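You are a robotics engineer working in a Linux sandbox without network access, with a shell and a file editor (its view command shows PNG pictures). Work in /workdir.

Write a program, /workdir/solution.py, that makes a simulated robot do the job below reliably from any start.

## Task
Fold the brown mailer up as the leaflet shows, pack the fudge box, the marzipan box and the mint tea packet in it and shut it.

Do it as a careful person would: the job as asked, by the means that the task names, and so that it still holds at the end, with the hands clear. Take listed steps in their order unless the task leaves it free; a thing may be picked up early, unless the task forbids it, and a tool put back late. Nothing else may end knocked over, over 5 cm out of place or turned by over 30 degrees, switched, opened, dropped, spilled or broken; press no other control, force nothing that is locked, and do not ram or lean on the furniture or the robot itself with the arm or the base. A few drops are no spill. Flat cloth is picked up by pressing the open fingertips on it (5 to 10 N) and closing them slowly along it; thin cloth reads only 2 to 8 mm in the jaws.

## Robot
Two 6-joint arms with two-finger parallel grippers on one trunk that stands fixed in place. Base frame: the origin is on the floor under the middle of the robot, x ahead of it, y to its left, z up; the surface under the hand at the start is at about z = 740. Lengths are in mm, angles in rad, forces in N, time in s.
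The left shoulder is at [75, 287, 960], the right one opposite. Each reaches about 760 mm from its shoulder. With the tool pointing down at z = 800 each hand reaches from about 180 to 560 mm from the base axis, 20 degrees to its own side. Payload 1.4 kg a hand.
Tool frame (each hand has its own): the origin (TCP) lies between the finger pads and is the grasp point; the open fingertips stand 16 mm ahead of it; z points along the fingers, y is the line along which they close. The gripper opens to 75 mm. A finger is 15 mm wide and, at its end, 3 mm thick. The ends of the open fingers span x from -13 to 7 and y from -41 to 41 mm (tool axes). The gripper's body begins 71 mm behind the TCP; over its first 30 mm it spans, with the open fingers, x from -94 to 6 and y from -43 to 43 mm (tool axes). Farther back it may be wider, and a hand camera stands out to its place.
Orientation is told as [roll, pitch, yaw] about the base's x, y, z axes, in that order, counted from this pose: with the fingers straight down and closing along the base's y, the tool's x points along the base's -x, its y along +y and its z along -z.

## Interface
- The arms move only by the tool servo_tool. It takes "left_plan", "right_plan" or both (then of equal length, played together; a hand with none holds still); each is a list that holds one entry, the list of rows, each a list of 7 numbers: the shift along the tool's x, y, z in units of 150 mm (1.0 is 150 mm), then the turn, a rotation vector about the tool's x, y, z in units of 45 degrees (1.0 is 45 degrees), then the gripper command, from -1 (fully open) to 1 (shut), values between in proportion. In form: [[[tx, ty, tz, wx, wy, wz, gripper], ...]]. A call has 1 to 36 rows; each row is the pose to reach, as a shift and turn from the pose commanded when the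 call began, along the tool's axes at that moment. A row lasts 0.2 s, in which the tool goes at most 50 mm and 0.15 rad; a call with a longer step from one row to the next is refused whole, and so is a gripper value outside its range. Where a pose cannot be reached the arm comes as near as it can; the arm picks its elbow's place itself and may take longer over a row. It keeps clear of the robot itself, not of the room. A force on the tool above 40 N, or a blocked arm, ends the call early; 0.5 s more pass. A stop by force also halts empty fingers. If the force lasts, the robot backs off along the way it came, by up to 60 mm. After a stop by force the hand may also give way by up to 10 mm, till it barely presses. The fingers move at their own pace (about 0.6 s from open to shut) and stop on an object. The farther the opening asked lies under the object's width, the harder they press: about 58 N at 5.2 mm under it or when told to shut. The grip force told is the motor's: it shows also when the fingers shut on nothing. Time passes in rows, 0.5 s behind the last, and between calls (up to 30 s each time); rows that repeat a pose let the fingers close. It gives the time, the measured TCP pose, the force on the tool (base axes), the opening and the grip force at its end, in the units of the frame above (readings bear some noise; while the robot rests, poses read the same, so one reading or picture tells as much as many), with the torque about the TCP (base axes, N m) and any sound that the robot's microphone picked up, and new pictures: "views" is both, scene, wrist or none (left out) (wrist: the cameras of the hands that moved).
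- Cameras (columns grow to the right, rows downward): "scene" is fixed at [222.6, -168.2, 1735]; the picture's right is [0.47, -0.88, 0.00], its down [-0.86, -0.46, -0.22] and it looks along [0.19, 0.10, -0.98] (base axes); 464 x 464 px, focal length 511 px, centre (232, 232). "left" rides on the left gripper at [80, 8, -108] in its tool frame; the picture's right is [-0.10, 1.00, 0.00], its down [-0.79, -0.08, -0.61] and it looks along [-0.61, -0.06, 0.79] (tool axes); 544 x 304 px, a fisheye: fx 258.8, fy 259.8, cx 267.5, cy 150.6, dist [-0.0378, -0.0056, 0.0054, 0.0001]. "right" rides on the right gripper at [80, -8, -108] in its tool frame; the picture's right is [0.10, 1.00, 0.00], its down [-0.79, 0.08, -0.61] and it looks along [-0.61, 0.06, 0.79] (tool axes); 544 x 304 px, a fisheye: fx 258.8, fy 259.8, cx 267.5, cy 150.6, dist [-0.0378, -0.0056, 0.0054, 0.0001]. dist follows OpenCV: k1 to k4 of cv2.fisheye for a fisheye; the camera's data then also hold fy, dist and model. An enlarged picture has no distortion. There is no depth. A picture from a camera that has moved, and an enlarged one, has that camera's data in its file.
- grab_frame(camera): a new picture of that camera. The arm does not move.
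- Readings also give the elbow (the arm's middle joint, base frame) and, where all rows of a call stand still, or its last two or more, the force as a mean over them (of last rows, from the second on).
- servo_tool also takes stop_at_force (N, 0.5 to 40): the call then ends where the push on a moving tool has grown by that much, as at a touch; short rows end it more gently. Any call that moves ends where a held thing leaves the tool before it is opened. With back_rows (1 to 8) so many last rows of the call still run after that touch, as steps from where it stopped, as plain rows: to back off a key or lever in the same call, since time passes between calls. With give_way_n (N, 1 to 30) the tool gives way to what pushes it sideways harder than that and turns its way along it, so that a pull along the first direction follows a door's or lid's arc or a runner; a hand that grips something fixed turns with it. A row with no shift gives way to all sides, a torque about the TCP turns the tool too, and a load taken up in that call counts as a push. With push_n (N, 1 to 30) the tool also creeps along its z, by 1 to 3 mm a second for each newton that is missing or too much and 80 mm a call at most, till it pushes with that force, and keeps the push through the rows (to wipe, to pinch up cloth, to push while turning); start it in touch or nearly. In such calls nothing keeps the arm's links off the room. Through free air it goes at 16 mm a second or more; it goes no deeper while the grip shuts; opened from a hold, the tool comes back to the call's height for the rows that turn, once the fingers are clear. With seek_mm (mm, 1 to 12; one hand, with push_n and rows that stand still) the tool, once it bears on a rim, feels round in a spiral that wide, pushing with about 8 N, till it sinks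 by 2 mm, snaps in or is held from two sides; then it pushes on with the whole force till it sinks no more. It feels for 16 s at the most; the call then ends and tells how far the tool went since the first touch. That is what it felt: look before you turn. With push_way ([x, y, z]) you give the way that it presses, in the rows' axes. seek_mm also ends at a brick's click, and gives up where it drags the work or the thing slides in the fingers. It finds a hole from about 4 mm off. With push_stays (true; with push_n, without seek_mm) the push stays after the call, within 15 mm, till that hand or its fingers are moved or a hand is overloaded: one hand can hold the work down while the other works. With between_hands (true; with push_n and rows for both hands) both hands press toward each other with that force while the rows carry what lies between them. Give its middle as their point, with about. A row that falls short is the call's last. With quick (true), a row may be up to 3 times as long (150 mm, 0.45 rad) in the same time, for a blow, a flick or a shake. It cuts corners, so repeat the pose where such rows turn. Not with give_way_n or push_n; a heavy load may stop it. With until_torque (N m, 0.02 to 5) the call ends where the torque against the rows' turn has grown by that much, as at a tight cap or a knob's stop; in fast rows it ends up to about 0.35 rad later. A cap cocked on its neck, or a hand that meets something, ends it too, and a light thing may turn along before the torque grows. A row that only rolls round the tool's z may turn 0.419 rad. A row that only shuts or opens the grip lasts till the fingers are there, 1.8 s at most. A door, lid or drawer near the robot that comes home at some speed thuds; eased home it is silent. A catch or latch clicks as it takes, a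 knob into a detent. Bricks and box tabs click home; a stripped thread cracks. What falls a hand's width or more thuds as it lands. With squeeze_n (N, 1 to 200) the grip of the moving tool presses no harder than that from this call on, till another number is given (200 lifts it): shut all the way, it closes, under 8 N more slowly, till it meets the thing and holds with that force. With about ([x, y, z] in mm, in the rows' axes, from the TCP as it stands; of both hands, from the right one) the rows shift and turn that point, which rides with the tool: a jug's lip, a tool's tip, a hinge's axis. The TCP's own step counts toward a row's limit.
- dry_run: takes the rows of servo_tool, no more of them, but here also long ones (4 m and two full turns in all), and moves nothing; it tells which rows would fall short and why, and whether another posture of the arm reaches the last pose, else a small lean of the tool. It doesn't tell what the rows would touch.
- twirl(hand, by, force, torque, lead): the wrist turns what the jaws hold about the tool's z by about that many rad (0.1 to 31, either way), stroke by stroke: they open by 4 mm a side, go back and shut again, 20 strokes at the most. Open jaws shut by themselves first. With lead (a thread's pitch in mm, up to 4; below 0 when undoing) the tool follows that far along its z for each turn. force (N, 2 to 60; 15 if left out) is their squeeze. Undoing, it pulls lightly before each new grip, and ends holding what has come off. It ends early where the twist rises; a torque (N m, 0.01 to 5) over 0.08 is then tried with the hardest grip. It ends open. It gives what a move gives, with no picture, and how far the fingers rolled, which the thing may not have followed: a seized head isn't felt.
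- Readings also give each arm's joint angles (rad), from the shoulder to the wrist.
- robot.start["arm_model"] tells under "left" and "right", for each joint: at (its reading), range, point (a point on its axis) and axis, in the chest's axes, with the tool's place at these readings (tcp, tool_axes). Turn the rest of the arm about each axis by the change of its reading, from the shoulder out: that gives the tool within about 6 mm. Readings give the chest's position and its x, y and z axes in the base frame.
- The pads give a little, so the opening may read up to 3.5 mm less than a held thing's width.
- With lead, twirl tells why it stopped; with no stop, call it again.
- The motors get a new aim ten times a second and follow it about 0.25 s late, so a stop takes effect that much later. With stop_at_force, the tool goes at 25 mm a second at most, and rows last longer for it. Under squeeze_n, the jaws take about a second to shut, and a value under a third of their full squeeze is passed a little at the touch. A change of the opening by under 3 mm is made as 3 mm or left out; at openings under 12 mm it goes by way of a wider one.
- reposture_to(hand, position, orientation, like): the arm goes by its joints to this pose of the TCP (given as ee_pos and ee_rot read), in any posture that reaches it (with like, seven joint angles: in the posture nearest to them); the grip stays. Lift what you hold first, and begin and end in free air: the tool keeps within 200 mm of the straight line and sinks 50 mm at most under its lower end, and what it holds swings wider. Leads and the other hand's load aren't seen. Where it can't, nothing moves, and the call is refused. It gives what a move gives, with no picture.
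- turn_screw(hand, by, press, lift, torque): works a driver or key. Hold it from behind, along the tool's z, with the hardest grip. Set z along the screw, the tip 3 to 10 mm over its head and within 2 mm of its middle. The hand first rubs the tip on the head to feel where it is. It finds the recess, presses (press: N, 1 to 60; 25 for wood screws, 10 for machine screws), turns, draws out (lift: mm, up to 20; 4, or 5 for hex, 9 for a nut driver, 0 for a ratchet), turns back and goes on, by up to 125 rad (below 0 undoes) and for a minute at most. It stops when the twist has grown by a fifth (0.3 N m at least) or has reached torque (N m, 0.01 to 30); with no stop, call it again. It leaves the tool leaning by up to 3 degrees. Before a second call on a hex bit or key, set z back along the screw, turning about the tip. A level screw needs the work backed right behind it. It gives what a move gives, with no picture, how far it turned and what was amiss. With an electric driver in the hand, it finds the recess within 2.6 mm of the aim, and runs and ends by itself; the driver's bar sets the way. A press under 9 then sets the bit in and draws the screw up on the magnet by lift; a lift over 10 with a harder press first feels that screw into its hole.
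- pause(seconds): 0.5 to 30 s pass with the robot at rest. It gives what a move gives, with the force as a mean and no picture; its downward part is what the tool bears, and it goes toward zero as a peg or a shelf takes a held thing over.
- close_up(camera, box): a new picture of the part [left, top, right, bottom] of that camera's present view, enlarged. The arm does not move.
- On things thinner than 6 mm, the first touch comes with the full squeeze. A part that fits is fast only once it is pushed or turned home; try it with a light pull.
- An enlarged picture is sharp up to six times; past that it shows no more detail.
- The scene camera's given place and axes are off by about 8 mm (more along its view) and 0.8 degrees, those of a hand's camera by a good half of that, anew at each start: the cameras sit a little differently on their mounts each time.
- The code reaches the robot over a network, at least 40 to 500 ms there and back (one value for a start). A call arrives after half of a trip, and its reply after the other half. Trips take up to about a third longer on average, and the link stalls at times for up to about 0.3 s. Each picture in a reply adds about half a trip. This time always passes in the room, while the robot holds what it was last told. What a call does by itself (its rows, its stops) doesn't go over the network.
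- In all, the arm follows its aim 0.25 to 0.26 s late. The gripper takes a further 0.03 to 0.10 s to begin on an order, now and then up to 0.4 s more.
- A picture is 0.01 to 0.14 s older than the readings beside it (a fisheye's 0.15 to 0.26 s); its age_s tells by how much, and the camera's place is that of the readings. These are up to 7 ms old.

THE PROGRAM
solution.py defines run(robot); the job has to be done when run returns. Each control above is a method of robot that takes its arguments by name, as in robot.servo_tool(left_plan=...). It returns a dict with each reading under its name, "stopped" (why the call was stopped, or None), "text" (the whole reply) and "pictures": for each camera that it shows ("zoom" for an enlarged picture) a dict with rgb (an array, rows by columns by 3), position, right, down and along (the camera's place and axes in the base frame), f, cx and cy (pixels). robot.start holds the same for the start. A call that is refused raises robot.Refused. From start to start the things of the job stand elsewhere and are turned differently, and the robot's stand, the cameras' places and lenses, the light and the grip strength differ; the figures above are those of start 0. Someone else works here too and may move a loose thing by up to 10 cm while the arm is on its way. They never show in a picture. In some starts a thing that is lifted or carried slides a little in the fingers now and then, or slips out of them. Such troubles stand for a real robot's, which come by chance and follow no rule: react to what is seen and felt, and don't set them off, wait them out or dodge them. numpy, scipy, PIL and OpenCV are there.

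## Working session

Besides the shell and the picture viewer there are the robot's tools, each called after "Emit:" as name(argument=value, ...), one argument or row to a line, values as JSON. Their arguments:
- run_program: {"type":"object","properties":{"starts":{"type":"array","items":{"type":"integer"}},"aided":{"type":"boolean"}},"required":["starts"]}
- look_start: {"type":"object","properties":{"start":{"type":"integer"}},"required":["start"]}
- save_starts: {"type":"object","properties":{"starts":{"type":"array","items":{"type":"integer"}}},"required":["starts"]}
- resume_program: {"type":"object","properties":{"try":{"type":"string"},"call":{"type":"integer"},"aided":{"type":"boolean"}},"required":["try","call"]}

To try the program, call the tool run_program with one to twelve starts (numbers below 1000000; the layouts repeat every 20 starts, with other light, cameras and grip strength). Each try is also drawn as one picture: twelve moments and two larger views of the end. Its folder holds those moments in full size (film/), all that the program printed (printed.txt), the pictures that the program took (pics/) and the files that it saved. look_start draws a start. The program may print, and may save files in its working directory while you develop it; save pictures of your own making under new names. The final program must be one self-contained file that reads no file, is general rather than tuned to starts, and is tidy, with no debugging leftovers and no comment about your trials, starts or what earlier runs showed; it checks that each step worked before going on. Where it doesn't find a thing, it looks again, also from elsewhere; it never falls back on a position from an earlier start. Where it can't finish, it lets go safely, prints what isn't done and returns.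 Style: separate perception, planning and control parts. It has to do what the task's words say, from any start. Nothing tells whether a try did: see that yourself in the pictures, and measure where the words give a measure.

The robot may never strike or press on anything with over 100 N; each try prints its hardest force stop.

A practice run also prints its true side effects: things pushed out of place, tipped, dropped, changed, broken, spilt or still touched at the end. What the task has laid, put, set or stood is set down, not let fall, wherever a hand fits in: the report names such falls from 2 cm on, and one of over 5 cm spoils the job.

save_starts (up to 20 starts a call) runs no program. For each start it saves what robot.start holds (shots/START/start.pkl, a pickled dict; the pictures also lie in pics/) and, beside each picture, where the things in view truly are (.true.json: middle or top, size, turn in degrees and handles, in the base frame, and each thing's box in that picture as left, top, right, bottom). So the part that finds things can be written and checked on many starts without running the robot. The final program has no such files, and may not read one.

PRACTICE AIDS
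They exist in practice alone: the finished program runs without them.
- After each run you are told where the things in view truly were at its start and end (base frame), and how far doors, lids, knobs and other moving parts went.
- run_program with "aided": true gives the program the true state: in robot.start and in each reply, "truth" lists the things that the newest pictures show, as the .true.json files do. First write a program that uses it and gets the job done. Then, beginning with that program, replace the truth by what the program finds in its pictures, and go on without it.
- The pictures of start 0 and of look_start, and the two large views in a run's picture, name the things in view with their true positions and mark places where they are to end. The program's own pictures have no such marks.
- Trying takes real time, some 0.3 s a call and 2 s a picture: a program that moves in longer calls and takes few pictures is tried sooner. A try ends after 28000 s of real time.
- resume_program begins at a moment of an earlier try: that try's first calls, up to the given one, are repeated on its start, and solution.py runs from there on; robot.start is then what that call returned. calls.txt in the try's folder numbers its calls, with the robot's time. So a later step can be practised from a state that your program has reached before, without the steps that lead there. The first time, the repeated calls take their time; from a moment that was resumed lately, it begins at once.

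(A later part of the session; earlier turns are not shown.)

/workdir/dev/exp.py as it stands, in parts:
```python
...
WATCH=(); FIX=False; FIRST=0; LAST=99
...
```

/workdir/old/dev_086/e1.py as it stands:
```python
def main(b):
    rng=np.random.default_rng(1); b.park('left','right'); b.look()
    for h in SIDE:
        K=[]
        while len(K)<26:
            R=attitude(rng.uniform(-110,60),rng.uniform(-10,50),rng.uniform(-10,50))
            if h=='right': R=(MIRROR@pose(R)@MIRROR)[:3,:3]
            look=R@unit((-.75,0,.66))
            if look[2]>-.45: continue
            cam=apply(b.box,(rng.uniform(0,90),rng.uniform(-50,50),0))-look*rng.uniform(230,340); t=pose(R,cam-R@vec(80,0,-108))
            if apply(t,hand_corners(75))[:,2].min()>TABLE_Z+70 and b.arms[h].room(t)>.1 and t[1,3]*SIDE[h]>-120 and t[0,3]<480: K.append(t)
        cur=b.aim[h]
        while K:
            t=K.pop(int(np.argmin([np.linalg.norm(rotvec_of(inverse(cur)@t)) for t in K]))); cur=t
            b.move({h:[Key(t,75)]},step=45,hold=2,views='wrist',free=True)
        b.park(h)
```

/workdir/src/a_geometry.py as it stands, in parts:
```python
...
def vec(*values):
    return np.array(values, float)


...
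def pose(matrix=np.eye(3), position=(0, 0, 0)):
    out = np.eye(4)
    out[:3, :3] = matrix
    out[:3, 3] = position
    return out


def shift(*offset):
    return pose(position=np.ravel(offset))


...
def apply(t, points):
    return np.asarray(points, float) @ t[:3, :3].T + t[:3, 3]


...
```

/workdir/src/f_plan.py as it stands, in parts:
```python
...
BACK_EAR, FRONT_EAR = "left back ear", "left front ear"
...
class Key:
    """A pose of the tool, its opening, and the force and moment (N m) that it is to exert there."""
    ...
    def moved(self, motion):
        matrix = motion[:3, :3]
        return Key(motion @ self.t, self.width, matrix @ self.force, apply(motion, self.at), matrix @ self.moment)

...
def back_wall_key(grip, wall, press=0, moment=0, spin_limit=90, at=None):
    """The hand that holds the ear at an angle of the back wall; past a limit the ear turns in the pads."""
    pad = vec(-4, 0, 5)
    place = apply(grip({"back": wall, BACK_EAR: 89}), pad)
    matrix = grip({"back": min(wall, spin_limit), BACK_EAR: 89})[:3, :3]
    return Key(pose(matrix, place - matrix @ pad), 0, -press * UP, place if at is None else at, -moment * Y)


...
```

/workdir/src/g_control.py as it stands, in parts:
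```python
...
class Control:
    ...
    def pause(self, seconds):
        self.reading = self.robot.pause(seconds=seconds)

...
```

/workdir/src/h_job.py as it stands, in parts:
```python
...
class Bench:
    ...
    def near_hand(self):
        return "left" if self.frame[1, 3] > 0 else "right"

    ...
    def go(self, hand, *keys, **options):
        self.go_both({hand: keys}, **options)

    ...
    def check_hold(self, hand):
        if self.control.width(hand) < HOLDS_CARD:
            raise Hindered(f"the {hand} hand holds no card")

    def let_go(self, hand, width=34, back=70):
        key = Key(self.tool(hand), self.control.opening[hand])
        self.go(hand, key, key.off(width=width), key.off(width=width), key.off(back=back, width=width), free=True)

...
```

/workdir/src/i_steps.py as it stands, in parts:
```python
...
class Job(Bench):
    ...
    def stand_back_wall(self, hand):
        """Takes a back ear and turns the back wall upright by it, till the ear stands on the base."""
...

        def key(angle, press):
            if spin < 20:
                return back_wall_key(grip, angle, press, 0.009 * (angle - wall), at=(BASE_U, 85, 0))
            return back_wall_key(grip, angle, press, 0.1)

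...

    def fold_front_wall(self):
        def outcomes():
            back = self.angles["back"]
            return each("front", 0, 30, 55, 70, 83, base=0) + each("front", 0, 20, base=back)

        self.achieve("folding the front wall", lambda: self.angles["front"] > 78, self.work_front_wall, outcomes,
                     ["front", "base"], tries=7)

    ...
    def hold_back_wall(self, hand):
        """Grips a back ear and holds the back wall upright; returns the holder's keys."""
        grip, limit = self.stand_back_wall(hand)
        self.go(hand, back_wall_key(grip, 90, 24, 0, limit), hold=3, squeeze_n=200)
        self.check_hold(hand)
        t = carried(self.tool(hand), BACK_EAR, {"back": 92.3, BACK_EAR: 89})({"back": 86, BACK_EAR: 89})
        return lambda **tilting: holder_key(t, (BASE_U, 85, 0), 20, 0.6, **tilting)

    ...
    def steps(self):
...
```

```bash
cd /workdir; cat src/a_geometry.py src/b_mailer.py src/c_arm.py; cat dev/e1.py dev/exp.py; cat lg mk.sh final.sh
```

```text
"""Fold the brown mailer, pack three things in it and shut it.

Lengths are in mm, forces in N and angles in degrees unless a name says otherwise.
A pose is a 4 x 4 matrix.
"""
import re

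import cv2
import numpy as np
from scipy import ndimage
from scipy.spatial.transform import Rotation

# ---------------------------------------------------------------- geometry

X, Y, UP = np.eye(3)
TABLE_Z = 740.0
FINGERS_DOWN = np.diag([-1.0, 1.0, -1.0])
SIDE = {"left": 1, "right": -1}
OTHER = {"left": "right", "right": "left"}


def vec(*values):
    return np.array(values, float)


def unit(v):
    return np.asarray(v, float) / np.linalg.norm(v)


def sin(deg):
    return np.sin(np.radians(deg))


def cos(deg):
    return np.cos(np.radians(deg))


def wrap(deg, period=360.0):
    return (deg + period / 2) % period - period / 2


def rotation(rotvec):
    return cv2.Rodrigues(np.asarray(rotvec, float))[0]


def rotvec_of(matrix):
    return Rotation.from_matrix(matrix[:3, :3]).as_rotvec()


def pose(matrix=np.eye(3), position=(0, 0, 0)):
    out = np.eye(4)
    out[:3, :3] = matrix
    out[:3, 3] = position
    return out


def shift(*offset):
    return pose(position=np.ravel(offset))


def turn(axis, deg, through=(0, 0, 0)):
    """The motion that turns about a line."""
    matrix = rotation(unit(axis) * np.radians(deg))
    return pose(matrix, through - matrix @ through)


def inverse(t):
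    return pose(t[:3, :3].T, -t[:3, :3].T @ t[:3, 3])


def apply(t, points):
    return np.asarray(points, float) @ t[:3, :3].T + t[:3, 3]


def blend(a, b, part):
    matrix = a[:3, :3] @ rotation(part * rotvec_of(a[:3, :3].T @ b[:3, :3]))
    return pose(matrix, a[:3, 3] + part * (b[:3, 3] - a[:3, 3]))


def distance(a, b):
    return np.linalg.norm(a[:3, 3] - b[:3, 3])


def on_table(x, y, yaw):
    return shift(x, y, TABLE_Z) @ turn(UP, yaw)


def yaw_of(t):
    return np.degrees(np.arctan2(t[1, 0] - t[0, 1], t[0, 0] + t[1, 1]))


def tool_pose(point, along, closing, tool_point=(0, 0, 16)):
    """The tool pose that puts tool_point at point, with the fingers pointing along a direction."""
    z = unit(along)
    y = unit(closing - z * np.dot(closing, z))
    matrix = np.column_stack([np.cross(y, z), y, z])
    return pose(matrix, point - matrix @ tool_point)


# ---------------------------------------------------------------- the mailer's build
# Mailer axes: u towards the lid, v to the left, z up from the table. Panels are given as they lie flat.

CARD = 3.0
BASE_U, BASE_V = 59.0, 93.2
EAR_V, WING_V = 89.8, 82.4
WALL_TOP_V, INNER_V, SIDE_EDGE_V = 156.2, 163.1, 223.0
FRONT_EDGE_U, LID_U, FLAP_U, FLAP_EDGE_U = -121.0, 122.0, 235.0, 290.5


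class Panel:
    """A flat piece of the blank, hinged to its parent along a crease. The base tips about its back edge."""

    def __init__(self, parent, crease, outward, outline):
        self.parent = parent
        self.crease = vec(*crease, CARD / 2)
        self.outward = vec(*outward, 0)
        self.axis = np.cross(self.outward, UP)
        self.outline = np.array(outline, float)
        if cv2.contourArea(self.outline.astype(np.float32), True) < 0:
            self.outline = self.outline[::-1]


def both_halves(half):
    return half + [(u, -v) for u, v in reversed(half)]


def build_panels():
    notch = [(FRONT_EDGE_U + 10.5 * sin(a), 10.5 * cos(a)) for a in (0, 36, 72)]
    panels = {
        "base": Panel(None, (BASE_U, 0), (-1, 0), both_halves([(-BASE_U, BASE_V), (BASE_U, BASE_V)])),
        "front": Panel("base", (-BASE_U, 0), (-1, 0), both_halves([(-BASE_U, EAR_V), (FRONT_EDGE_U, EAR_V)] + notch)),
        "back": Panel("base", (BASE_U, 0), (1, 0), both_halves([(BASE_U, EAR_V), (LID_U, EAR_V)])),
        "lid": Panel("back", (LID_U, 0), (1, 0), both_halves([(LID_U, WING_V), (FLAP_U, WING_V)])),
        "flap": Panel("lid", (FLAP_U, 0), (1, 0), both_halves([(FLAP_U, 76.5), (268, 76), (277, 74.5), (284, 70),
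                                                               (288.5, 63), (FLAP_EDGE_U, 55)])),
    }
    ear = [(61.5, EAR_V), (61.5, 140), (65.5, 143.8), (102.5, 143.8), (117, 120), (119.5, EAR_V)]
    wing = [(124.5, WING_V), (126.5, 91), (131.5, 100), (140, 111), (151, 121), (174, 134.8), (210.5, 134.8),
            (228.5, WING_V)]
    outer = [(-59.7, BASE_V), (-59.7, WALL_TOP_V), (59.7, WALL_TOP_V), (59.7, BASE_V)]
    top = [(-56, WALL_TOP_V), (-56, INNER_V), (56, INNER_V), (56, WALL_TOP_V)]
    edge = [(20, SIDE_EDGE_V), (22, SIDE_EDGE_V + 2.3), (40, SIDE_EDGE_V + 2.3), (42, SIDE_EDGE_V), (52.5, SIDE_EDGE_V),
            (55.7, INNER_V)]
    inner = [(-u, v) for u, v in reversed(edge)] + edge
    for side, s in SIDE.items():
        for name, parent, crease_u, crease_v, outline in (
                ("front ear", "front", -90, EAR_V, [(-u, v) for u, v in ear]),
                ("back ear", "back", 90, EAR_V, ear),
                ("wing", "lid", 180, WING_V, wing),
                ("outer", "base", 0, BASE_V, outer),
                ("top", f"{side} outer", 0, WALL_TOP_V, top),
                ("inner", f"{side} top", 0, INNER_V, inner)):
            panels[f"{side} {name}"] = Panel(parent, (crease_u, s * crease_v), (0, s), [(u, s * v) for u, v in outline])
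    return panels


PANELS = build_panels()
NAMES = list(PANELS)
ITEMS = {"fudge box": vec(82, 42, 18), "marzipan box": vec(78, 36, 18), "mint tea packet": vec(74, 44, 18)}


def folded(name, angles):
    """The motion that takes a panel from flat to its place at these crease angles, in the mailer's axes."""
    t = np.eye(4)
    while name:
        panel = PANELS[name]
        t = turn(panel.axis, angles.get(name, 0.0), panel.crease) @ t
        name = panel.parent
    return t


# ---------------------------------------------------------------- the robot's build

JOINTS = [0, 1, 3, 4, 5, 6]
STIFFNESS = vec(320, 320, 320, 15, 15, 10)
TRUNK_FRONT, TRUNK_TOP = 146.0, 868.0
REACH_MARGIN = 0.015
TIP = vec(0, 0, 16)
HAND_BALLS = np.array([(x, s * y, z, radius) for s in (1, -1) for x, y, z, radius in
                       ((-10, 42, -15, 32), (-40, 20, -85, 66), (100, 28, -108, 12), (100, 28, -142, 12))], float)
HAND_BLOCKS = np.array([((-30, -45, -17), (6, 45, 16)), ((-55, -52, -38), (6, 52, -17)), ((-100, -56, -200), (20, 56, -38)),
                        ((0, -28, -142), (100, 28, -108))], float)


class Arm:
    """Kinematics of one arm."""

    def __init__(self, start, hand):
        model = start["arm_model"][hand]
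        chest = vec(*start["chest position"])
        self.at = np.array(model["at"], float)[JOINTS]
        self.range = np.array(model["range"], float)[JOINTS]
        self.points = np.array(model["point"], float)[JOINTS] + chest
        self.axes = np.array([unit(model["axis"][j]) for j in JOINTS])
        self.tool = pose(Rotation.from_matrix(np.array(model["tool_axes"], float).T).as_matrix(), model["tcp"] + chest)
        self.home = vec(0, 0, 1, 1, 1, 0) * np.pi / 2
        self.home_tool, points, axes = self.forward(self.home)
        self.signs = np.sign([axes[0, 2], axes[4, 0], axes[5, 2]])
        self.shoulder = points[0]
        wrist = vec(points[5, 0], points[5, 1], points[4, 2])
        self.wrist_in_tool = apply(inverse(self.home_tool), wrist)
        links = np.diff(np.vstack([points[:4], wrist]), axis=0)
        self.links = links[:, 0] + 1j * links[:, 2]

    def forward(self, q):
        """The tool's pose, and each joint's point and axis."""
        t, points, axes = np.eye(4), [], []
        for point, axis, angle in zip(self.points, self.axes, q - self.at):
            points.append(apply(t, point))
            axes.append(t[:3, :3] @ axis)
            t = t @ turn(axis, np.degrees(angle), point)
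        return t @ self.tool, np.array(points), np.array(axes)

    def solve(self, t):
        """The joint angles for a pose, and their least distance (rad) to a limit: below 0 out of reach."""
        wrist = apply(t, self.wrist_in_tool) - self.shoulder
        azimuth = np.arctan2(wrist[1], wrist[0])
        m = rotation(-azimuth * UP) @ t[:3, :3] @ self.home_tool[:3, :3].T
        pitch = np.arctan2(m[0, 2], m[2, 2])
        swing, roll = -np.arcsin(np.clip(m[1, 2], -1, 1)), np.arctan2(m[1, 0], m[1, 1])
        base, upper, fore, last = self.links
        goal = np.hypot(wrist[0], wrist[1]) + 1j * wrist[2] - base - last * np.exp(-1j * pitch)
        bend = (abs(goal) ** 2 - abs(upper) ** 2 - abs(fore) ** 2) / (2 * abs(upper * fore))
        elbow = np.arccos(np.clip(bend, -1, 1)) + np.angle(fore / upper)
        lift = np.angle((upper + fore * np.exp(-1j * elbow)) / goal)
        q = self.home + vec(self.signs[0] * azimuth, lift, elbow, pitch - lift - elbow,
                            self.signs[1] * swing, self.signs[2] * roll)
        return q, min((q - self.range[:, 0]).min(), (self.range[:, 1] - q).min(), 0.55 * (0.992 - bend))

    def room(self, t):
        """How far (rad) a pose stays from the joints' limits and from the trunk; below 0 it is out of reach."""
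        q, margin = self.solve(t)
        points = np.vstack([apply(t, HAND_BALLS[:, :3]), self.forward(q)[1][3:5]])
        radii = np.r_[HAND_BALLS[:, 3], 59, 49]
        beyond = points[:, ::2] - (TRUNK_FRONT, TRUNK_TOP)
        gaps = np.hypot(*np.maximum(beyond, 0).T) + np.minimum(beyond.max(1), 0) - radii
        return min(margin, gaps.min() / 200)

    def eased(self, t):
        """The pose, leant about the fingertips as little as the reach demands."""
        if self.room(t) > REACH_MARGIN:
            return t
        tip = apply(t, TIP)
        for deg in range(3, 40, 3):
            best = max((turn(vec(cos(way), sin(way), 0), deg, tip) @ t for way in range(0, 360, 45)), key=self.room)
            if self.room(best) > REACH_MARGIN:
                return best
        return t

    def loaded(self, t, force, at, moment):
        """The pose to command so that the soft joints, held at t, exert a force and a moment (N m)."""
        q, _ = self.solve(t)
        here, points, axes = self.forward(q)
        torque = np.cross(axes, at - points) @ force / 1000 + axes @ moment
        return self.forward(q + torque / STIFFNESS)[0] @ inverse(here) @ t


def hand_gap(t, points):
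    """How near the hand, at a pose of its tool, comes to some points."""
    local = apply(inverse(t), points)[:, None]
    return np.linalg.norm(local - np.clip(local, HAND_BLOCKS[:, 0], HAND_BLOCKS[:, 1]), axis=2).min(initial=100)
FIX=False; WATCH=tuple(range(1,15))
def main(j,first): steps(j,first)

import pickle,glob,traceback,time,copy
np.set_printoptions(precision=1,suppress=True,linewidth=200)
LOG=open('log.txt','w')
def log(*a): LOG.write(' '.join(map(str,a))+'\n'); LOG.flush()
def tname(n): return n.replace('brown mailer ','').replace('outer wall','outer').replace('inner wall','inner').replace('wall top','top').replace('lid wing','wing').replace('tuck flap','flap').replace(' wall','')
def abbr(n): return n.replace('left ','L').replace('right ','R').replace('front ear','fe').replace('back ear','be').replace('outer','out').replace('inner','in')
class Spy:
    """Wraps the robot: logs every call with the truth."""
    def __init__(s,robot): s.r=robot; s.start=robot.start; s.Refused=robot.Refused; s.job=None; s.ang={}; s.tbox=None; s.tilt=0; s.items={}; s.shown={}; s.n=0; s.truth(robot.start)
    def truth(s,r):
        o=[]
        for t in r.get('truth',[]):
            if t['name']=='brown mailer':
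                s.tbox=on_table(*t['centre'][:2],t['yaw']+90); s.tilt=t['tilt']; m='M%s%.0f'%(vec(*t['centre'][:2]),t['yaw']+90)+(' t%d'%t['tilt'] if t['tilt'] else '')
                if m!=s.shown.get('M'): o.append(m); s.shown['M']=m
            elif 'now' in t and 'mailer' in t['name']:
                n=tname(t['name']); s.ang[n]=t['now']
                if abs(t['now']-s.shown.get(n,0))>1.5: o.append('%s=%.0f'%(abbr(n),t['now'])); s.shown[n]=t['now']
            elif t['name'] in ITEMS: s.items[t['name']]=t
        return ' '.join(sorted(o))
    def __getattr__(s,name):
        def f(**k):
            if WATCH and name=='servo_tool' and s.job.stage in WATCH: k['views']='wrist'
            r=getattr(s.r,name)(**k); s.n+=1; j=s.job; t='#%.1f '%r['clock']
            if name!='grab_frame':
                j.control.reading=r; Q=j.frame[:3,:3].T
                for h in SIDE:
                    if h+'_plan' in k: t+='%s%s F%s w%.0f '%(h[0].upper(),apply(inverse(j.frame)@j.control.tool(h),TIP).round(),(Q@j.control.force(h)).round(),r[h+'_width'])
            ex={k[:26]:str(v)[:70] for k,v in r.items() if k=='heard' or 'out of' in k}
            log(t,(r['stopped'] or '').replace('the force on the tool passed its ','').replace('stopped in ','')[:60],s.truth(r),ex or ''); return r
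        return f
WATCH=(); FIX=False; FIRST=0; LAST=99
class Dev(Job):
    MEMORY=('packed','home','locked')
    def __init__(s,robot):
        s.spy=Spy(robot); s.spy.job=s; Job.__init__(s,s.spy); s.stage=-1; s.states=[]; s.data=[]; s.sg=0
    def dump(s):
        r=s.control.reading; S=s.sight; b=S.belief
        s.states.append(dict(clock=r['clock'],pos={h:vec(*r[h+'_ee_pos']) for h in SIDE},stage=s.stage,aim=dict(s.control.aim),opening=dict(s.control.opening),frame=s.frame,resting=set(s.resting),
            belief=(b.errors,b.box,b.angles,b.covariance),items=dict(S.items),casts=S.casts,mounts=S.mounts,ang=dict(s.spy.ang),extra={k:copy.deepcopy(getattr(s,k)) for k in getattr(s,'MEMORY',())}))
        pickle.dump(s.states,open('state3.pkl','wb'))
    def restore(s):
        r=s.spy.start; c=[]
        for f in sorted(glob.glob('/workdir/runs/*/state3.pkl'))[::-1][:150]:
            for st in pickle.load(open(f,'rb')): c.append((abs(st['clock']-r['clock'])*.3+sum(abs(vec(*r[h+'_ee_pos'])-st['pos'][h]).sum() for h in SIDE),-len(c),st,f))
        d,_,st,f=min(c,key=lambda x:(round(x[0],1),-x[1])); log('resume',round(d,1),f[14:28],'stage',st['stage'])
        s.control.aim=dict(st['aim']); s.control.opening=dict(st['opening']); s.frame=st['frame']; s.resting=st['resting']; S=s.sight
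        S.adopt(Belief(*st['belief'])); S.items=st['items']; S.casts=st['casts']; S.mounts=st['mounts']; s.spy.ang={**st['ang'],**s.spy.ang}; s.spy.shown=dict(s.spy.ang)
        s.home=s.frame
        for k,v in st['extra'].items(): setattr(s,k,v)
        return st['stage']
    def shots(s,hands):
        out=Job.shots(s,hands)
        for sh in out: s.keep(sh)
        return out
    def keep(s,sh):
        p={k:v for k,v in s.control.picture(sh.hand).items() if k!='rgb'} if sh.hand in s.control.reading.get('pictures',{}) else None
        if p: sh.raw=(sh.hand,p,cv2.imencode('.png',sh.view.rgb)[1],sh.read)
    def compare(s):
        b=s.sight.belief; T=s.spy
        if T.tbox is None: return ''
        A={**T.ang,'base':T.tilt}; o=''
        if T.tilt<3: o='d%s%.1f'%((b.box[:2,3]-T.tbox[:2,3]).round(),yaw_of(b.box)-yaw_of(T.tbox))
        return o+' '+' '.join('%s:%.0f/%.0f'%(abbr(n),b.angles[n],A[n]) for n in A if abs(b.angles[n]-A[n])>3.5 and n not in s.locked)
    def record(s,kind,shots,priors):
        s.data.append(dict(kind=kind,stage=s.stage,clock=s.control.reading['clock'],shots=[getattr(sh,'raw',None) for sh in shots],priors=[(p.errors,p.box,p.angles,p.covariance) for p in priors],ang={**s.spy.ang,'base':s.spy.tilt},tbox=s.spy.tbox,items=dict(s.spy.items)))
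    def survey(s,outcomes=({},),measure=(),*a,**k):
        n=[]; S=s.sight; ranked=Sight.ranked
        def spy(shots,priors): n[:]=[shots,priors]; return ranked(S,shots,priors)
        S.ranked=spy
        try: Job.survey(s,outcomes,measure,*a,**k)
        finally:
            if n: s.record('survey',*n)
        b=S.belief; log('SURVEY n%d sh%.2f'%(len(n[0]),b.share),' '.join('%s=%.0f~%.1f'%(abbr(m),b.angles[m],b.doubt(m)) for m in measure),s.compare())
        if FIX and s.spy.tbox is not None:
            A={**s.spy.ang,'base':s.spy.tilt if s.spy.tilt>3 else 0}; bad={m:A[m] for m in A if abs(A[m]-b.angles[m])>7}
            if bad: log('FIXED',[abbr(m) for m in bad]); S.adopt(n[1][0].assuming(A,1,slide=10).searched(n[0]).fitted(n[0])); s.follow_belief()
        s.dump()
    def glance(s,hands,*a,**k):
        S=s.sight; n=[]; h=hands[0]; pre=inverse(s.frame)@s.control.tool(h)
        def spy(shots,prior): n[:]=[shots,[prior],Sight.refine(S,shots,prior)]; return n[2]
        S.refine=spy
        try: Job.glance(s,hands,*a,**k)
        finally:
            del S.refine; s.record('glance',*n[:2]); post=inverse(s.frame)@s.control.tool(h)
            log('  glance sh%.2f/%d'%(n[2].share,n[2].support),(apply(post,TIP)-apply(pre,TIP)).round(),s.compare())
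    def calibrate(s):
        Job.calibrate(s); log('CAL',[len(s.sight.mounts[h]) for h in SIDE],s.sight.belief.share.round(2),s.compare(),list(s.sight.items),s.sight.belief.errors); s.dump()
    def fetch(s,name,h,c):
        t=s.spy.items.get(name); p=c.route[0]
        if t: log('fetch',name[:4],(p[:2,3]-t['centre'][:2]).round(),'%.0f'%wrap(yaw_of(p)-t['yaw'],180),'at',p[:2,3].round(),'yaw %.0f merit %.2f'%(yaw_of(p),c.merit),'pitch %.0f'%np.degrees(np.arcsin(c.grip[0,2])),'to',c.route[-1][:2,3].round())
        return Job.fetch(s,name,h,c)
    def is_shut(s):
        r=Job.is_shut(s); log('shut?',r,'%.1f~%.1f sh%.2f'%(s.angles['lid'],s.sight.belief.doubt('lid'),s.sight.belief.share),s.spy.ang.get('lid')); return r
    def is_packed(s,name):
        n=name in s.packed or name in s.sight.items; r=Job.is_packed(s,name); t=s.spy.items.get(name)
        if not n: log('packed?',name[:4],r and vec(*s.packed[name]),t and s.spy.tbox is not None and (apply(inverse(s.spy.tbox),t['centre']).round(),'%.0f'%wrap(t['yaw']-yaw_of(s.spy.tbox),180),t.get('tilt')))
        return r
def print(*a): log('!!',*a)
def run(robot):
    j=Dev(robot); t0=time.process_time()
    try:
        first=j.restore() if robot.start['clock']>0.5 else 0
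        main(j,first)
    except Exception: log('!!',traceback.format_exc()[-300:])
    log('END stage',j.stage,'cpu %d'%(time.process_time()-t0),'calls',j.spy.n,{abbr(k):round(v) for k,v in j.spy.ang.items()})
    pickle.dump(dict(data=j.data,casts=j.sight.casts,mounts=j.sight.mounts,start={k:v for k,v in robot.start.items() if k!='pictures'}),open('data3.pkl','wb'))
def steps(j,first,last=99):
    for i,(name,f) in enumerate(j.steps()):
        if first<=i<=last and not(i==0 and j.sight.belief): j.stage=i; log('== %d'%i,name); f()
#!/bin/bash
# lg RUN [width] [s]   s = summary lines only
for d in $(ls -d /workdir/runs/${1:-$(ls /workdir/runs | tail -1 | cut -c1-3)}*); do echo "--- ${d##*/}"; python3 - $d ${2:-150} "$3" <<'Q'
import sys,re
d=sys.argv[1]; t=open(d+'/log.txt').read()
calls={}
try:
    for l in open(d+'/calls.txt'):
        w=l.split()
        if len(w)>3 and w[0].isdigit(): calls.setdefault(w[1],w[0])
except Exception: pass
t=re.sub(r' +',' ',t).replace('[ ','[').replace(' ]',']').replace('. ',' ').replace('.]',']').replace('-0 ','0 ').replace('-0]','0]')
c=''; on=True; rng=re.match(r'(\d+)-(\d+)',sys.argv[3])
for l in t.split('\n'):
    m=re.match(r'#(\d+\.\d) ',l)
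    if l.startswith('== ') and rng: on=int(rng[1])<=int(l.split()[1])<=int(rng[2])
    if m:
        c=calls[min(calls,key=lambda k:abs(float(k)-float(m[1])))] if calls else m[1]
        l=c+l[m.end()-1:]
    if l.startswith('SURVEY'): l='S@'+c+l[6:]
    if sys.argv[3]=='s' and (m or l.startswith(' glance')): continue
    if l.strip() and on: print(l[:int(sys.argv[2])].rstrip())
Q
done
cat src/*.py dev/exp.py dev/e1.py > solution.py
cat src/*.py > solution.py
```

```bash
cd /workdir; cat src/f_plan.py
```

```text
# ---------------------------------------------------------------- planning: keys
# Keys are planned in the mailer's axes for the left hand and the left side. The right hand gets their mirror image.

OPEN = 75.0
MIRROR = np.diag([1.0, -1.0, 1.0, 1.0])
BACK_EAR, FRONT_EAR = "left back ear", "left front ear"
TRAY = {"back": 90}


class Key:
    """A pose of the tool, its opening, and the force and moment (N m) that it is to exert there."""

    def __init__(self, t, width, force=(0, 0, 0), at=None, moment=(0, 0, 0)):
        self.t, self.width = t, width
        self.force, self.moment = vec(*force), vec(*moment)
        self.at = apply(t, TIP) if at is None else vec(*at)

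    def moved(self, motion):
        matrix = motion[:3, :3]
        return Key(motion @ self.t, self.width, matrix @ self.force, apply(motion, self.at), matrix @ self.moment)

    def off(self, u=0, v=0, z=0, back=0, width=None):
        """The key without its load, shifted, drawn back along the fingers, or with another opening."""
        return Key(shift(u, v, z) @ self.t @ shift(0, 0, -back), self.width if width is None else width)

    def on_side(self, side):
        if side == "left":
            return self
        flip = vec(1, -1, 1)
        return Key(MIRROR @ self.t @ MIRROR, self.width, flip * self.force, flip * self.at, -flip * self.moment)


def attitude(yaw, near, out):
    """Fingers down and turned by yaw; then the hand leans towards the robot and to the left."""
    up = unit(vec(-np.tan(np.radians(near)), np.tan(np.radians(out)), 1))
    axis = np.cross(UP, up)
    return rotation(axis / np.sinc(np.arccos(up[2]) / np.pi)) @ rotation(UP * np.radians(yaw)) @ FINGERS_DOWN


def leaning(near, out):
    """Fingers that close along v, leaning towards the robot and then rolled to the left."""
    return rotation(-X * np.radians(out)) @ rotation(-Y * np.radians(near)) @ FINGERS_DOWN


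def key_at(point, matrix, width, tool_point=TIP, force=(0, 0, 0)):
    """The key that puts a point of the tool at a point and exerts a force there."""
    return Key(pose(matrix, vec(*point) - matrix @ tool_point), width, force, point)


def low_corner(matrix, y):
    """The lower corner of a fingertip."""
    return vec(6 if matrix[2, 0] < 0 else -7, y, 16)


def spot(name, angles, u, v, z=0):
    return apply(folded(name, angles), (u, v, z))


def carried(grip, name, angles):
    """For a tool pose that grips a panel at some angles: the tool's pose as a function of the angles."""
    relative = inverse(folded(name, angles)) @ grip
    return lambda new_angles: folded(name, new_angles) @ relative


# ---------------------------------------------------------------- planning: looking

def lookout(yaw, near, out, place):
    return Key(pose(attitude(yaw, near, out), place), OPEN)


REST = lookout(-10, 0, 15, (-40, 215, 190))
OTHER_LOOKOUTS = [lookout(-90, 0, 24, (0, 185, 230)), lookout(-20, 15, 15, (10, 215, 260))]
CALIBRATION_LOOKOUTS = [lookout(10, 32, 10, (80, 130, 130)), lookout(-60, 20, 40, (30, 130, 110)),
                        lookout(-90, 0, 12, (10, 130, 150)), lookout(25, 5, 35, (-30, 170, 110)), REST]
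LID_LOOKOUT = lookout(-90, 0, 42, (-30, 145, 95))
TRAY_LOOKOUT = lookout(0, 12, 0, (-35, 8, 140))
ITEM_LOOKOUTS = [lookout(0, 12, 0, (60, 260, 190)), lookout(0, 30, 0, (140, 190, 170)),
                 lookout(0, 0, 0, (-70, 300, 200)), lookout(30, 15, 0, (60, 330, 190))]


# ---------------------------------------------------------------- planning: the flat blank

def slide_key(z, press=0):
    """Both open fingertips over the middle of the base."""
    return key_at((0, 0, z), FINGERS_DOWN, OPEN, force=-press * UP)


def press_key(z, press=0):
    """Both open fingertips on the back wall, to pin the blank."""
    return key_at((75, 60, CARD + z), attitude(-90, 0, 28), 60, (6, 0, 16), -press * UP)


def ear_key(angle, yaw, lean, depth, push, lift):
    """The outer finger's pad against the edge or the underside of the back ear."""
    frame, matrix = folded(BACK_EAR, {BACK_EAR: angle}), attitude(yaw, 10, lean)
    along, normal = frame[:3, 1], frame[:3, 2]
    tip = apply(frame, (86, 144, 0)) + depth * (matrix[:, 2] if matrix[:, 2] @ normal < 0 else -along)
    return key_at(tip, matrix, 40, low_corner(matrix, 20), lift * normal - push * along)


def ear_lift():
    """The pad rubs the flat ear's edge up off the table."""
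    return [ear_key(*row) for row in ((0, 12, 9, 0, 11, 0), (4, 12, 9, 0, 11, 0.5), (8, 12, 9, 0, 11, 1),
                                      (12, 11, 10, 0, 11, 1), (16, 10, 12, 0, 11, 1), (20, 9, 15, 0, 11, 1.5),
                                      (25, 7, 20, 0, 10, 1.5), (30, 5, 25, 0, 9, 2), (37, 3, 30, 0, 8, 2.5),
                                      (45, 0, 33, 0, 7, 3), (52, 0, 33, 0, 6, 3))]


def ear_sweep(angle, top):
    """The finger gets under the raised ear and sweeps it far over, since it springs back."""
    depth = min((54 * sin(angle) - 3) / cos(30), 20)
    rows = [(37, 32, depth, 4, 1.5), (50, 33, depth, 3, 2), (62, 30, 14, 1, 2), (75, 26, 15, 0, 2), (90, 22, 16, 0, 2.5),
            (110, 18, 16, 0, 3), (130, 15, 16, 0, 3), (top, 15, 16, 0, 3.5)]
    rows = [(angle, 30, depth, 0, 0), (angle + 5, 30, depth, 3, 0.5)] + [row for row in rows if row[0] > angle + 10]
    return [ear_key(a, 0, *rest) for a, *rest in rows]


# ---------------------------------------------------------------- planning: front and back walls

def ear_grip(angles, spin, u):
    """The jaws round the raised back ear, which is the handle for the back wall."""
    t = tool_pose(vec(u, EAR_V + 33, CARD / 2), vec(-sin(spin), -cos(spin), 0), -UP)
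    return Key(folded(BACK_EAR, angles) @ t, 30)


def back_wall_key(grip, wall, press=0, moment=0, spin_limit=90, at=None):
    """The hand that holds the ear at an angle of the back wall; past a limit the ear turns in the pads."""
    pad = vec(-4, 0, 5)
    place = apply(grip({"back": wall, BACK_EAR: 89}), pad)
    matrix = grip({"back": min(wall, spin_limit), BACK_EAR: 89})[:3, :3]
    return Key(pose(matrix, place - matrix @ pad), 0, -press * UP, place if at is None else at, -moment * Y)


def lid_down_key(wall, gap=0):
    """Shut fingertips on the lid's inside: they lay it on the table, which tips the base up."""
    return key_at(spot("back", {"back": wall}, 160, 40, CARD + gap), attitude(0, 22, 0), 0)


def front_grip(tilt, wall, width, v=35, depth=32, spin=20):
    """The jaws round the front wall."""
    t = tool_pose(vec(-BASE_U - depth, v, CARD / 2), vec(cos(spin), -sin(spin), 0), UP)
    return Key(folded("front", {"base": tilt, "front": wall}) @ t, width)


def front_wall_key(tilt, wall, moment, press=None):
    """The hand folds the front wall, and bears down on the crease so that the base stays on its back edge."""
    press = moment * 1000 / (2 * BASE_U) if press is None else press
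    return Key(front_grip(tilt, wall, 0).t, 0, -press * UP, spot("base", {"base": tilt}, -BASE_U, 35), moment * Y)


def front_ear_sweep(angle, top):
    """Shut fingertips push the front ear round, far past the right angle."""
    hinge, keys = vec(-61, EAR_V, 30), []
    for a in [angle - 24] + [a for a in (0, 25, 50, 75, 100, 115, 128) if angle - 5 < a < top - 8] + [top]:
        along, normal = vec(sin(a), cos(a), 0), vec(cos(a), -sin(a), 0)
        tip = hinge + along * 46 - normal * np.interp(a, (0, 25, 100, 146), (11, 16, 8, 6)) + UP * np.interp(a, (0, 90), (-3, 2))
        keys.append(key_at(tip, attitude(-90, 0, np.interp(a, (25, 120), (20, 42))), 0, force=normal * max(a, 0) / 38))
    return keys


# ---------------------------------------------------------------- planning: rolling a side wall

def roll_key(v, z, out, width, near, push, u):
    return key_at((u, v, z), leaning(near, out), width, (0, width / 2, 16), -push * Y)


def straddle_key(z, out, width, near, u):
    """The outer finger props the outer wall while the inner finger folds the inner wall down."""
    matrix, outer = leaning(near, out), vec(u, 96, z)
    inner = outer - matrix[:, 1] * width
    lever = (inner - (0, 88, 66))[1:]
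    fold = np.degrees(np.arctan2(-lever[0], lever[1])) % 360
    folding = (280 + 1.2 * fold) / max(np.hypot(*lever), 20) * vec(0, -cos(fold), -sin(fold))
    at = outer if out > 3 else vec(u, 96, 62)
    propping = max(0, (480 - np.cross(inner - (0, BASE_V, 0), folding)[0]) / at[2] + 1.5)
    return Key(key_at(outer, matrix, width, (0, width / 2, 16)).t, width, folding - propping * Y, at,
               np.cross(inner - at, folding) / 1000)


def roll_sweep():
    """From under the side's edge to the outer wall standing upright between the fingers."""
    return [roll_key(*row) for row in ((212, 22, 50, 0, 8, 0, 30), (196, 48, 48, 0, 12, 1, 30), (182, 62, 48, 15, 20, 2, 25),
                                       (160, 62, 48, 46, 28, 3, 15), (135, 56, 48, 60, 32, 4, 10),
                                       (114, 52, 48, 60, 34, 5, 8))]


def roll_over():
    return [straddle_key(*row) for row in ((48, 48, 58, 36, 8), (50, 35, 46, 38, 10), (52, 18, 35, 41, 12),
                                           (48, 6, 29, 44, 14), (36, 0, 25, 47, 18), (22, 0, 23, 47, 22))]


def clamp_key(z, press=0, width=0, push=0):
    """The jaws round the rolled wall; the palm can press its top strip down."""
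    return Key(roll_key(90, z, 0, 0, 47, 0, 22).t, width, (0, -push, -press), (-45, 90, 67))


def holder_key(t, at, press, moment, tilt=0, push=0, prop=0):
    """The hand that holds the mailer down; it can tilt it about its own side, which lifts the other side."""
    return Key(turn(X, -tilt, (0, BASE_V, 0)) @ t, 0, (0, -push, -press), at, (prop, -moment, 0))


# ---------------------------------------------------------------- planning: the items

CARRY_Z, GATE_U, GATE_V = 30.0, -25.0, 205.0
PACKING_PITCH, FETCHING_PITCHES = 18.0, (18.0, 6.0, -6.0, -18.0, 36.0)
SLOTS = {"fudge box": 49.0, "mint tea packet": -50.0, "marzipan box": 0.0}
TRAY_RIM = Shape(np.eye(4), [0 if name in ("base", "lid", "flap") or "wing" in name else 90 for name in NAMES]).rim[::2]


def hand_beside(box, place):
    return "left" if place[1, 3] > box[1, 3] else "right"


def item_grip(pitch):
    """The tool's pose on an item, whose origin is the middle of its underside."""
    return tool_pose(vec(-np.clip(pitch, -18, 18), 0, 7), vec(sin(pitch), 0, -cos(pitch)), Y, (0, 0, 12))


class Carriage:
    """A grip on an item and the item's poses on its way, judged by the arm's reach and the hand's clearance."""

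    def __init__(self, arm, pitch, route, obstacles):
        self.grip, self.route = item_grip(pitch), route
        tools = [blend(a, b, part) @ self.grip for a, b in zip(route[1:], route[2:]) for part in np.linspace(0, 1, 6)]
        room = min(arm.room(t) for t in tools[::2] + tools[-1:])
        gap = min(hand_gap(t, obstacles) for t in tools + [shift(z * UP) @ tools[0] for z in (-CARRY_Z, 50, 100)])
        self.feasible = room > -0.1 and gap > 10
        self.merit = (self.feasible + min(room, 0.05) + min(gap, 22) / 200 - abs(pitch - PACKING_PITCH) / 1000
                      - abs(yaw_of(inverse(route[0]) @ route[-1])) / 5000)


def best_carriage(arm, place, goal, obstacles, pitches=(PACKING_PITCH,)):
    """The best way to take an item by either end and bring it, low over the table, to above a goal."""
    carriages = []
    for start in (place, place @ turn(UP, 180)):
        lifted, high = (shift(CARRY_Z * UP) @ t for t in (start, goal))
        (x, y, z), (goal_x, goal_y, _) = lifted[:3, 3], high[:3, 3]
        vias = [pose(t[:3, :3], position) for t, position in
                ((high, (x, y, z)), (lifted, (goal_x, goal_y, z)), (lifted, (x, goal_y, z)), (high, (x, goal_y, z)))]
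        carriages += [Carriage(arm, pitch, [start, lifted, via, high], obstacles)
                      for via in [blend(lifted, high, 0.5)] + vias for pitch in pitches]
    return max(carriages, key=lambda carriage: carriage.merit)


def packing_carriage(arms, place, tray):
    """The hand on an item's side, and how it brings the item to the gate beside the tray."""
    hand = hand_beside(tray, place)
    return hand, best_carriage(arms[hand], place, tray @ shift(GATE_U, SIDE[hand] * GATE_V, 0), apply(tray, TRAY_RIM))


def free_slot(name, spans):
    """Where across the tray an item goes, given the spans of those in it, and how high the floor is there."""
    def room(v):
        return min([max(low - v, v - high) - ITEMS[name][1] / 2 for low, high in spans] + [8])

    v = max(np.arange(-50.0, 51), key=lambda v: room(v) - abs(v - SLOTS[name]) / 200)
    return (v, 0.0) if room(v) > 0 else (0.0, ITEMS[name][2])


def footprint(name, place, margin=0.0):
    half = ITEMS[name][:2] / 2 + margin
    return apply(place, [(a * half[0], b * half[1], 0) for a, b in ((1, 1), (-1, 1), (-1, -1), (1, -1))])


def overlapping(a, b):
    return cv2.intersectConvexConvex(*(cv2.convexHull(np.float32(p)[:, :2].copy()) for p in (a, b)))[0] > 0


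def work_areas(box, goal):
    """What the blank sweeps on its way to a goal, and where the fingers work beside it there."""
    flat = [np.c_[panel.outline, 0 * panel.outline[:, 0]] for panel in PANELS.values()]
    areas = [np.vstack([apply(blend(box, goal, part), corners) for part in (0, 0.5, 1)]) for corners in flat]
    for u_range, v in (((70, 120), 185), ((15, 55), 240)):
        areas.append(apply(goal, [(u, s * v, 0) for u in u_range for s in (1, -1)]))
    return areas


def in_the_way(name, place, areas):
    return any(overlapping(footprint(name, place, 8), area) for area in areas)


def free_spots(name, items, box, areas):
    """Places on an item's side of the mailer where it is clear of some areas and of the others, the nearest first."""
    here = items[name]
    others = [footprint(other, place, 12) for other, place in items.items() if other != name]
    side = np.sign(apply(inverse(box), here[:3, 3])[1])
    spots = [box @ shift(u, side * v, 0) for u in range(10, 211, 25) for v in (210, 235, 260, 285)]
    spots = [spot for spot in spots if not in_the_way(name, spot, areas)
             and not any(overlapping(footprint(name, spot, 12), other) for other in others)]
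    return sorted(spots, key=lambda spot: distance(spot, here) + 2 * abs(apply(inverse(box), spot[:3, 3])[1]))


# ---------------------------------------------------------------- planning: flap, wings and lid

def flap_grip(lid, flap, width=0, moment=0, push=0):
    """The jaws round the tuck flap."""
    angles = {**TRAY, "lid": lid, "flap": flap}
    t = folded("flap", angles) @ tool_pose(vec(FLAP_U + 27, 35, CARD / 2), vec(-cos(40), -sin(40), 0), -UP)
    return Key(t, width, -folded("lid", angles)[:3, 2] * push, spot("lid", angles, FLAP_U, 35, CARD / 2), -moment * Y)


def wing_key(lid, wing, width, push, gap=0):
    """The front finger's tip on the outside of the wing; the rear finger props the lid."""
    frame, matrix = folded("left wing", {**TRAY, "lid": lid, "left wing": wing}), attitude(90, 0, 58)
    corner = low_corner(matrix, -np.sign(matrix[0, 1]) * width / 2)
    return key_at(apply(frame, (178, WING_V + 40, -gap)), matrix, width, corner, frame[:3, 2] * push)


def wing_sweep(lid, angle):
    rows = ((25, 52, 5, 9), (55, 56, 6, 12), (80, 58, 5, 8), (100, 54, 5, 3), (118, 46, 5, 0), (135, 36, 4, 0),
            (150, 26, 2, 0), (160, 13, 0, 0))
    return [wing_key(lid, angle, 54, 0, gap) for gap in (25, 5)] + [
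        wing_key(lid + yielded, a, width, push) for a, width, push, yielded in rows if a > angle + 5]


FLAP_REACH, LID_REACH = 35.0, 70.0


def corner_hand(near):
    return rotation(-Y * np.radians(near)) @ attitude(-90, 0, 35)


def corner_moments(lid, flap, rest):
    """The moments (N mm) with which flap and lid spring back."""
    return np.clip(11.5 * (flap - rest), 0, 170 + 3 * flap), np.clip(14 * lid, 0, 200 + 3 * lid)


def tuck_key(lid, flap, rest, gap=0):
    """The front finger bends the flap and so draws the lid down."""
    angles = {**TRAY, "lid": lid, "flap": flap}
    front = spot("flap", angles, FLAP_U + FLAP_REACH, 8, -gap)
    levers = [front - spot("lid", angles, FLAP_U, 8, CARD / 2), front - (BASE_U, 8, 64.5)]
    push, lift = np.linalg.solve([(-lever[2], lever[0]) for lever in levers], corner_moments(lid, flap, rest))
    return key_at(front, corner_hand(0), 66, (6, -33, 16), (min(push, 8) / 2, 0, lift))


def pinch_key(lid, flap, rest, slack=0):
    """The fingertips pinch the corner of flap and lid: the front one bends the flap in, the rear one lowers the lid."""
    angles = {**TRAY, "lid": lid, "flap": flap}
    front, rear = spot("flap", angles, FLAP_U + FLAP_REACH, 8), spot("lid", angles, LID_U + LID_REACH, 8)
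    span, (flap_moment, lid_moment) = rear - front, corner_moments(lid, flap, rest)
    bending = flap_moment / FLAP_REACH
    lowering = max(0, lid_moment - bending * (FLAP_REACH + (FLAP_U - LID_U) * cos(flap))) / LID_REACH
    bending, lowering = bending * folded("flap", angles)[:3, 2], lowering * folded("lid", angles)[:3, 2]
    width = np.linalg.norm(span) + slack
    t = key_at(front, corner_hand(max(np.degrees(np.arctan2(span[2], span[0])), 4)), width, (6, -width / 2, 16)).t
    return Key(t, width, bending + lowering, front, np.cross(span, lowering) / 1000)


def backstop_key(gap, push=0):
    """Shut fingertips behind the back wall."""
    matrix = attitude(-32, -14, 55)
    return key_at((BASE_U + CARD / 2 + gap, -6, 48), matrix, 0, (6, 0, 16), -push * X)


def lid_key(lid, press, near=-4, width=OPEN, push=0):
    """The rear finger's tip on the lid."""
    point = spot("lid", {**TRAY, "lid": lid}, LID_U + LID_REACH, 8)
    return key_at(point, corner_hand(near), width, (6, width / 2, 16), (push, 0, -press))
```

```bash
cd /workdir; ./lg 097_start3 170 4-4 | head -70; grep -n "back" old/plan.py | head -30
```

```text
--- 097_start3
== 4 raise the back wall
71 L[83 89 82] F[-4 1 -2] w30
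 glance sh0.98/73 [-3 0 0] d[-1 1]-0.0
72 L[78 90 35] F[-3 1 2] w30
73 L[78 90 34] F[8 -1 3] w2
74 L[41 92 40] F[0 1 5] w2 M[330 123]0 back=33
75 L[37 94 31] F[-7 2 26] w2 M[338 122]0 back=48
76 L[47 94 30] F[0 1 17] w3 M[338 122]1 back=32
77 L[45 93 3] F[5 2 20] w3 Lout=3 M[327 122]0 t15 back=15
78 Lbe=92
79 L[17 92 14] F[1 -1 2] w2 Lbe=90 Lout=1 M[288 122]0 t10
80 L[-27 93 63] F[0 0 -4] w34 M[288 122]0
81 L[-40 211 173] F[-5 -2 -2] w75 R[-40 -209 175] F[0 0 0] w75
S@81 n2 sh0.97 back=15~0.5 d[-2 0]-0.0
82 L[-2 0 70] F[-1 2 2] w75
 glance sh0.98/61 [-1 -1 0] d[-1 0]-0.2
83 L[-2 -1 11] F[0 0 3] w75
84 L[-4 2 3] F[2 -1 26] w75
85 L[48 0 4] F[-10 1 18] w75 M[331 121]1
86 L[-1 -1 64] F[2 0 -2] w75 M[332 121]1
87 L[-41 211 174] F[-4 -2 -2] w75 R[-42 -211 173] F[5 2 0] w75
S@87 n2 sh0.96 back=15~0.5 d[-1 0]-0.2
88 L[81 89 89] F[0 0 1] w31
 glance sh0.94/70 [-1 0 0] d[-1 1]-0.3
89 L[72 90 40] F[-1 1 2] w31
90 L[73 90 40] F[1 0 4] w2 M[331 122]1
91 L[38 92 43] F[4 0 -1] w2 M[313 124]0 back=40
92 L[33 93 38] F[-4 1 9] w2 row 12 (left hand): limit at 47 N (the readings are from aft M[320 123]0 back=56
!! raising the back wall: stopped in row 12 (left hand): the force on the tool passed its limit at 47 N (the readings are from after the stop); the commanded pose is now
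93 L[-7 92 97] F[1 1 -3] w26 M[321 123]0 t21 back=21
94 L[-39 212 174] F[-4 -2 -3] w74 R[-41 -212 174] F[6 2 1] w75
S@94 n2 sh0.98 back=21~0.6
95 L[-4 0 70] F[-1 -1 2] w74
 glance sh0.97/61 [-2 0 0]
96 L[-2 0 12] F[-1 -1 2] w74 M[316 123]0
97 L[-3 1 4] F[0 2 23] w74
98 L[28 -4 4] F[-11 1 16] w74 M[341 119]1
99 L[0 -1 66] F[2 -2 -2] w74
100 L[-39 214 175] F[-3 -1 -1] w74 R[-41 -209 175] F[-6 -2 -1] w75
S@100 n2 sh0.95 back=20~0.9 d[-1 -1]-0.6
101 L[80 88 91] F[0 0 2] w30
 glance sh0.92/70 [-1 -1 0] d[0 1]-0.5
102 L[70 89 40] F[-1 1 2] w30
103 L[69 89 39] F[6 -1 1] w2 M[339 119]0
104 L[42 90 40] F[4 -1 -1] w2 M[323 121]-1 back=40
105 L[32 91 36] F[-2 0 5] w2 row 12 (left hand): limit at 50 N (the readings are from aft Lbe=92 M[329 121]-2 back=62
!! raising the back wall: stopped in row 12 (left hand): the force on the tool passed its limit at 50 N (the readings are from after the stop); the commanded pose is now
106 L[-7 90 96] F[0 1 -4] w26 Lbe=90 M[327 121]-2 t24 back=24
107 L[-40 213 175] F[-3 -1 -2] w74 R[-40 -211 174] F[5 3 0] w75
S@107 n2 sh0.97 back=25~0.6
!! lf.angles["back"] > 33, self.raise_back_wall, outcomes, ["back"])
 ~~~~~~~~~~~~^^^^^^^^^^^^^^^^^^^^^^^^^^^^^^^^^^^^^^^^^^^^^^^^^^^^^^^^^^^^^^^^^^^^^^^^^^^^^^^^^^^^^^^^^^^^^^^^^^^^^
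 File "solution.py", line 1473, in achieve
 raise Unfinished(what)
<run_path>.Unfinished: raising the back wall
END stage 4 cpu 18 calls 107 {'Lfe': 0, 'Lout': 0, 'Ltop': 0, 'Rin': 0, 'Rfe': 0, 'front': 1, 'Rtop': 0, 'Lin': 0, 'Rout': 0, 'Lbe': 90, 'back': 24, 'Rbe': 89, 'Lwing': 0
4:    return Key(folded('left back ear',{'back':wall,'left back ear':ear})@t,width,**load)
73:def fold_back_ear(b,h,sp=-15):
74:    n='left back ear'
79:def raise_back(b,h,away=8,near=44,N=14):
80:    n='left back ear'; t0=b.ang.get('back',0); a=b.ang[h+' back ear']; end=min(92,t0+away+near)
81:    def E(w,back=0):
82:        k=ear_grip(w,t0,a,t0+away,depth=32,u=92); k.t=k.t@shift(0,0,-back); return k
84:    H=held(b,h,n,{'back':t0,n:a}); K=lambda t,N,M,w=0,at=(59,80,1.5): H({'back':t,n:88},w,force=(0,0,-N),at=at,moment=(0,-M,0))
118:    n='left back ear'; out=[]
123:    n='left back ear'; out=[]; d0=(54*sin(a0)-3)/cos(30)
146:def back_stroke(b,h,away=6,near=46,N=18):
147:    n='left back ear'; a=b.ang[h+' back ear']; t0=b.ang.get('back',0); end=min(93,t0+away+near)
148:    def E(w,back=0):
149:        k=ear_grip(w,t0,a,min(t0+away,44),depth=33,u=78+t0*.15); k.t=k.t@shift(0,0,-back); return k
151:    H=held(b,h,n,{'back':t0,n:a})
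152:    K=lambda t,up=0,w=0,N=3: H({'back':t,n:88},w,force=(0,0,-N),at=(59,85,0),moment=(0,-.009*(t-t0),0)).moved(shift(0,0,up))
157:def back_free(b,h,K,end):
177:def tip_back(b,h):
178:    a=b.ang['back']; R=attitude(0,22,0)
179:    K=lambda t,gap=0: Key(pose(R,apply(folded('back',{'back':t}),(160,40,CARD+gap))-R@vec(0,0,16)),0)
182:    t=b.ang['back']; G=lambda tilt,a,w,back=0,M=0: Key(tipped(tilt)@wall_grip(w,a,v,32,spin).t@shift(0,0,-back),w)
191:def hold_back(b,h,near=40,N=24):
192:    n='left back ear'; a=b.ang[h+' back ear']; t0=b.ang['back']
193:    def E(w,back=0):
194:        k=ear_grip(w,t0,a,44,depth=33,u=87); k.t=k.t@shift(0,0,-back); return k
196:    H=held(b,h,n,{'back':t0,n:a}); pad=vec(-4,0,5); top=44+near
198:        p=apply(H({'back':t,n:90}).t,pad); R=H({'back':min(t,top),n:90}).t[:3,:3]
237:def let_go(b,h,w=30,back=90):
238:    t=b.measured(h); b.move({h:[Key(t,0),Key(t,w),Key(t,w),Key(t@shift(0,0,-back),w)]},free=True)
243:    o=OTHER[h]; n='left back ear'
```

```bash
cd /workdir; python3 - <<'Q'
import re
p='src/f_plan.py'; s=open(p).read()
old=s[s.index('def back_wall_key'):s.index('def lid_down_key')]
new='''def back_wall_key(grip, wall, press=0, pull=0, moment=0, spin_limit=90):
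    """The hand that holds the ear at an angle of the back wall; past a limit the ear turns in the pads."""
    pad = vec(-4, 0, 5)
    place = apply(grip({"back": wall, BACK_EAR: 89}), pad)
    matrix = grip({"back": min(wall, spin_limit), BACK_EAR: 89})[:3, :3]
    return Key(pose(matrix, place - matrix @ pad), 0, (-pull, 0, -press), place, -moment * Y)


'''
open(p,'w').write(s.replace(old,new))
p='src/i_steps.py'; s=open(p).read()
old=s[s.index('        def key(angle, press):\n            if spin'):s.index('    def fold_front_wall')]
new='''        hover_to = max(wall + 3, 36)
        self.go(hand, *(back_wall_key(grip, a, 3, 0, 0.009 * (a - wall)).moved(shift(0.3 * (a - wall), 0, 6))
                        for a in np.linspace(wall, hover_to, 3)))
        for a in np.linspace(0, 1, 4):
            self.go(hand, back_wall_key(grip, hover_to + 3 + a * (limit - hover_to - 3), 11 + 6 * a, 3 + 4 * a, 0.1), step=5, hold=0)
        self.check_hold(hand)
        self.go(hand, back_wall_key(grip, limit, 19, 7, 0.1), hold=2, squeeze_n=20)
        for a in np.linspace(0, 1, 4)[1:]:
            self.go(hand, back_wall_key(grip, limit + a * (90 - limit), 22, 7 - 3 * a, 0, limit), step=5, hold=0)
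        return grip, limit

    def raise_back_wall(self):
        hand = self.near_hand()
        grip, limit = self.stand_back_wall(hand)
        self.control.pause(5)
        self.go(hand, back_wall_key(grip, 80, 3, spin_limit=limit - 5), step=6)
        self.let_go(hand)

'''
s=s.replace(old,new).replace("self.go(hand, back_wall_key(grip, 90, 24, 0, limit), hold=3, squeeze_n=200)","self.go(hand, back_wall_key(grip, 90, 24, spin_limit=limit), hold=3, squeeze_n=200)")
open(p,'w').write(s)
open('dev/e1.py','w').write('''FIX=False; WATCH=tuple(range(1,15))
def main(j,first): steps(j,first,4)
''')
Q
sh mk.sh
```

```text
(no output)
```

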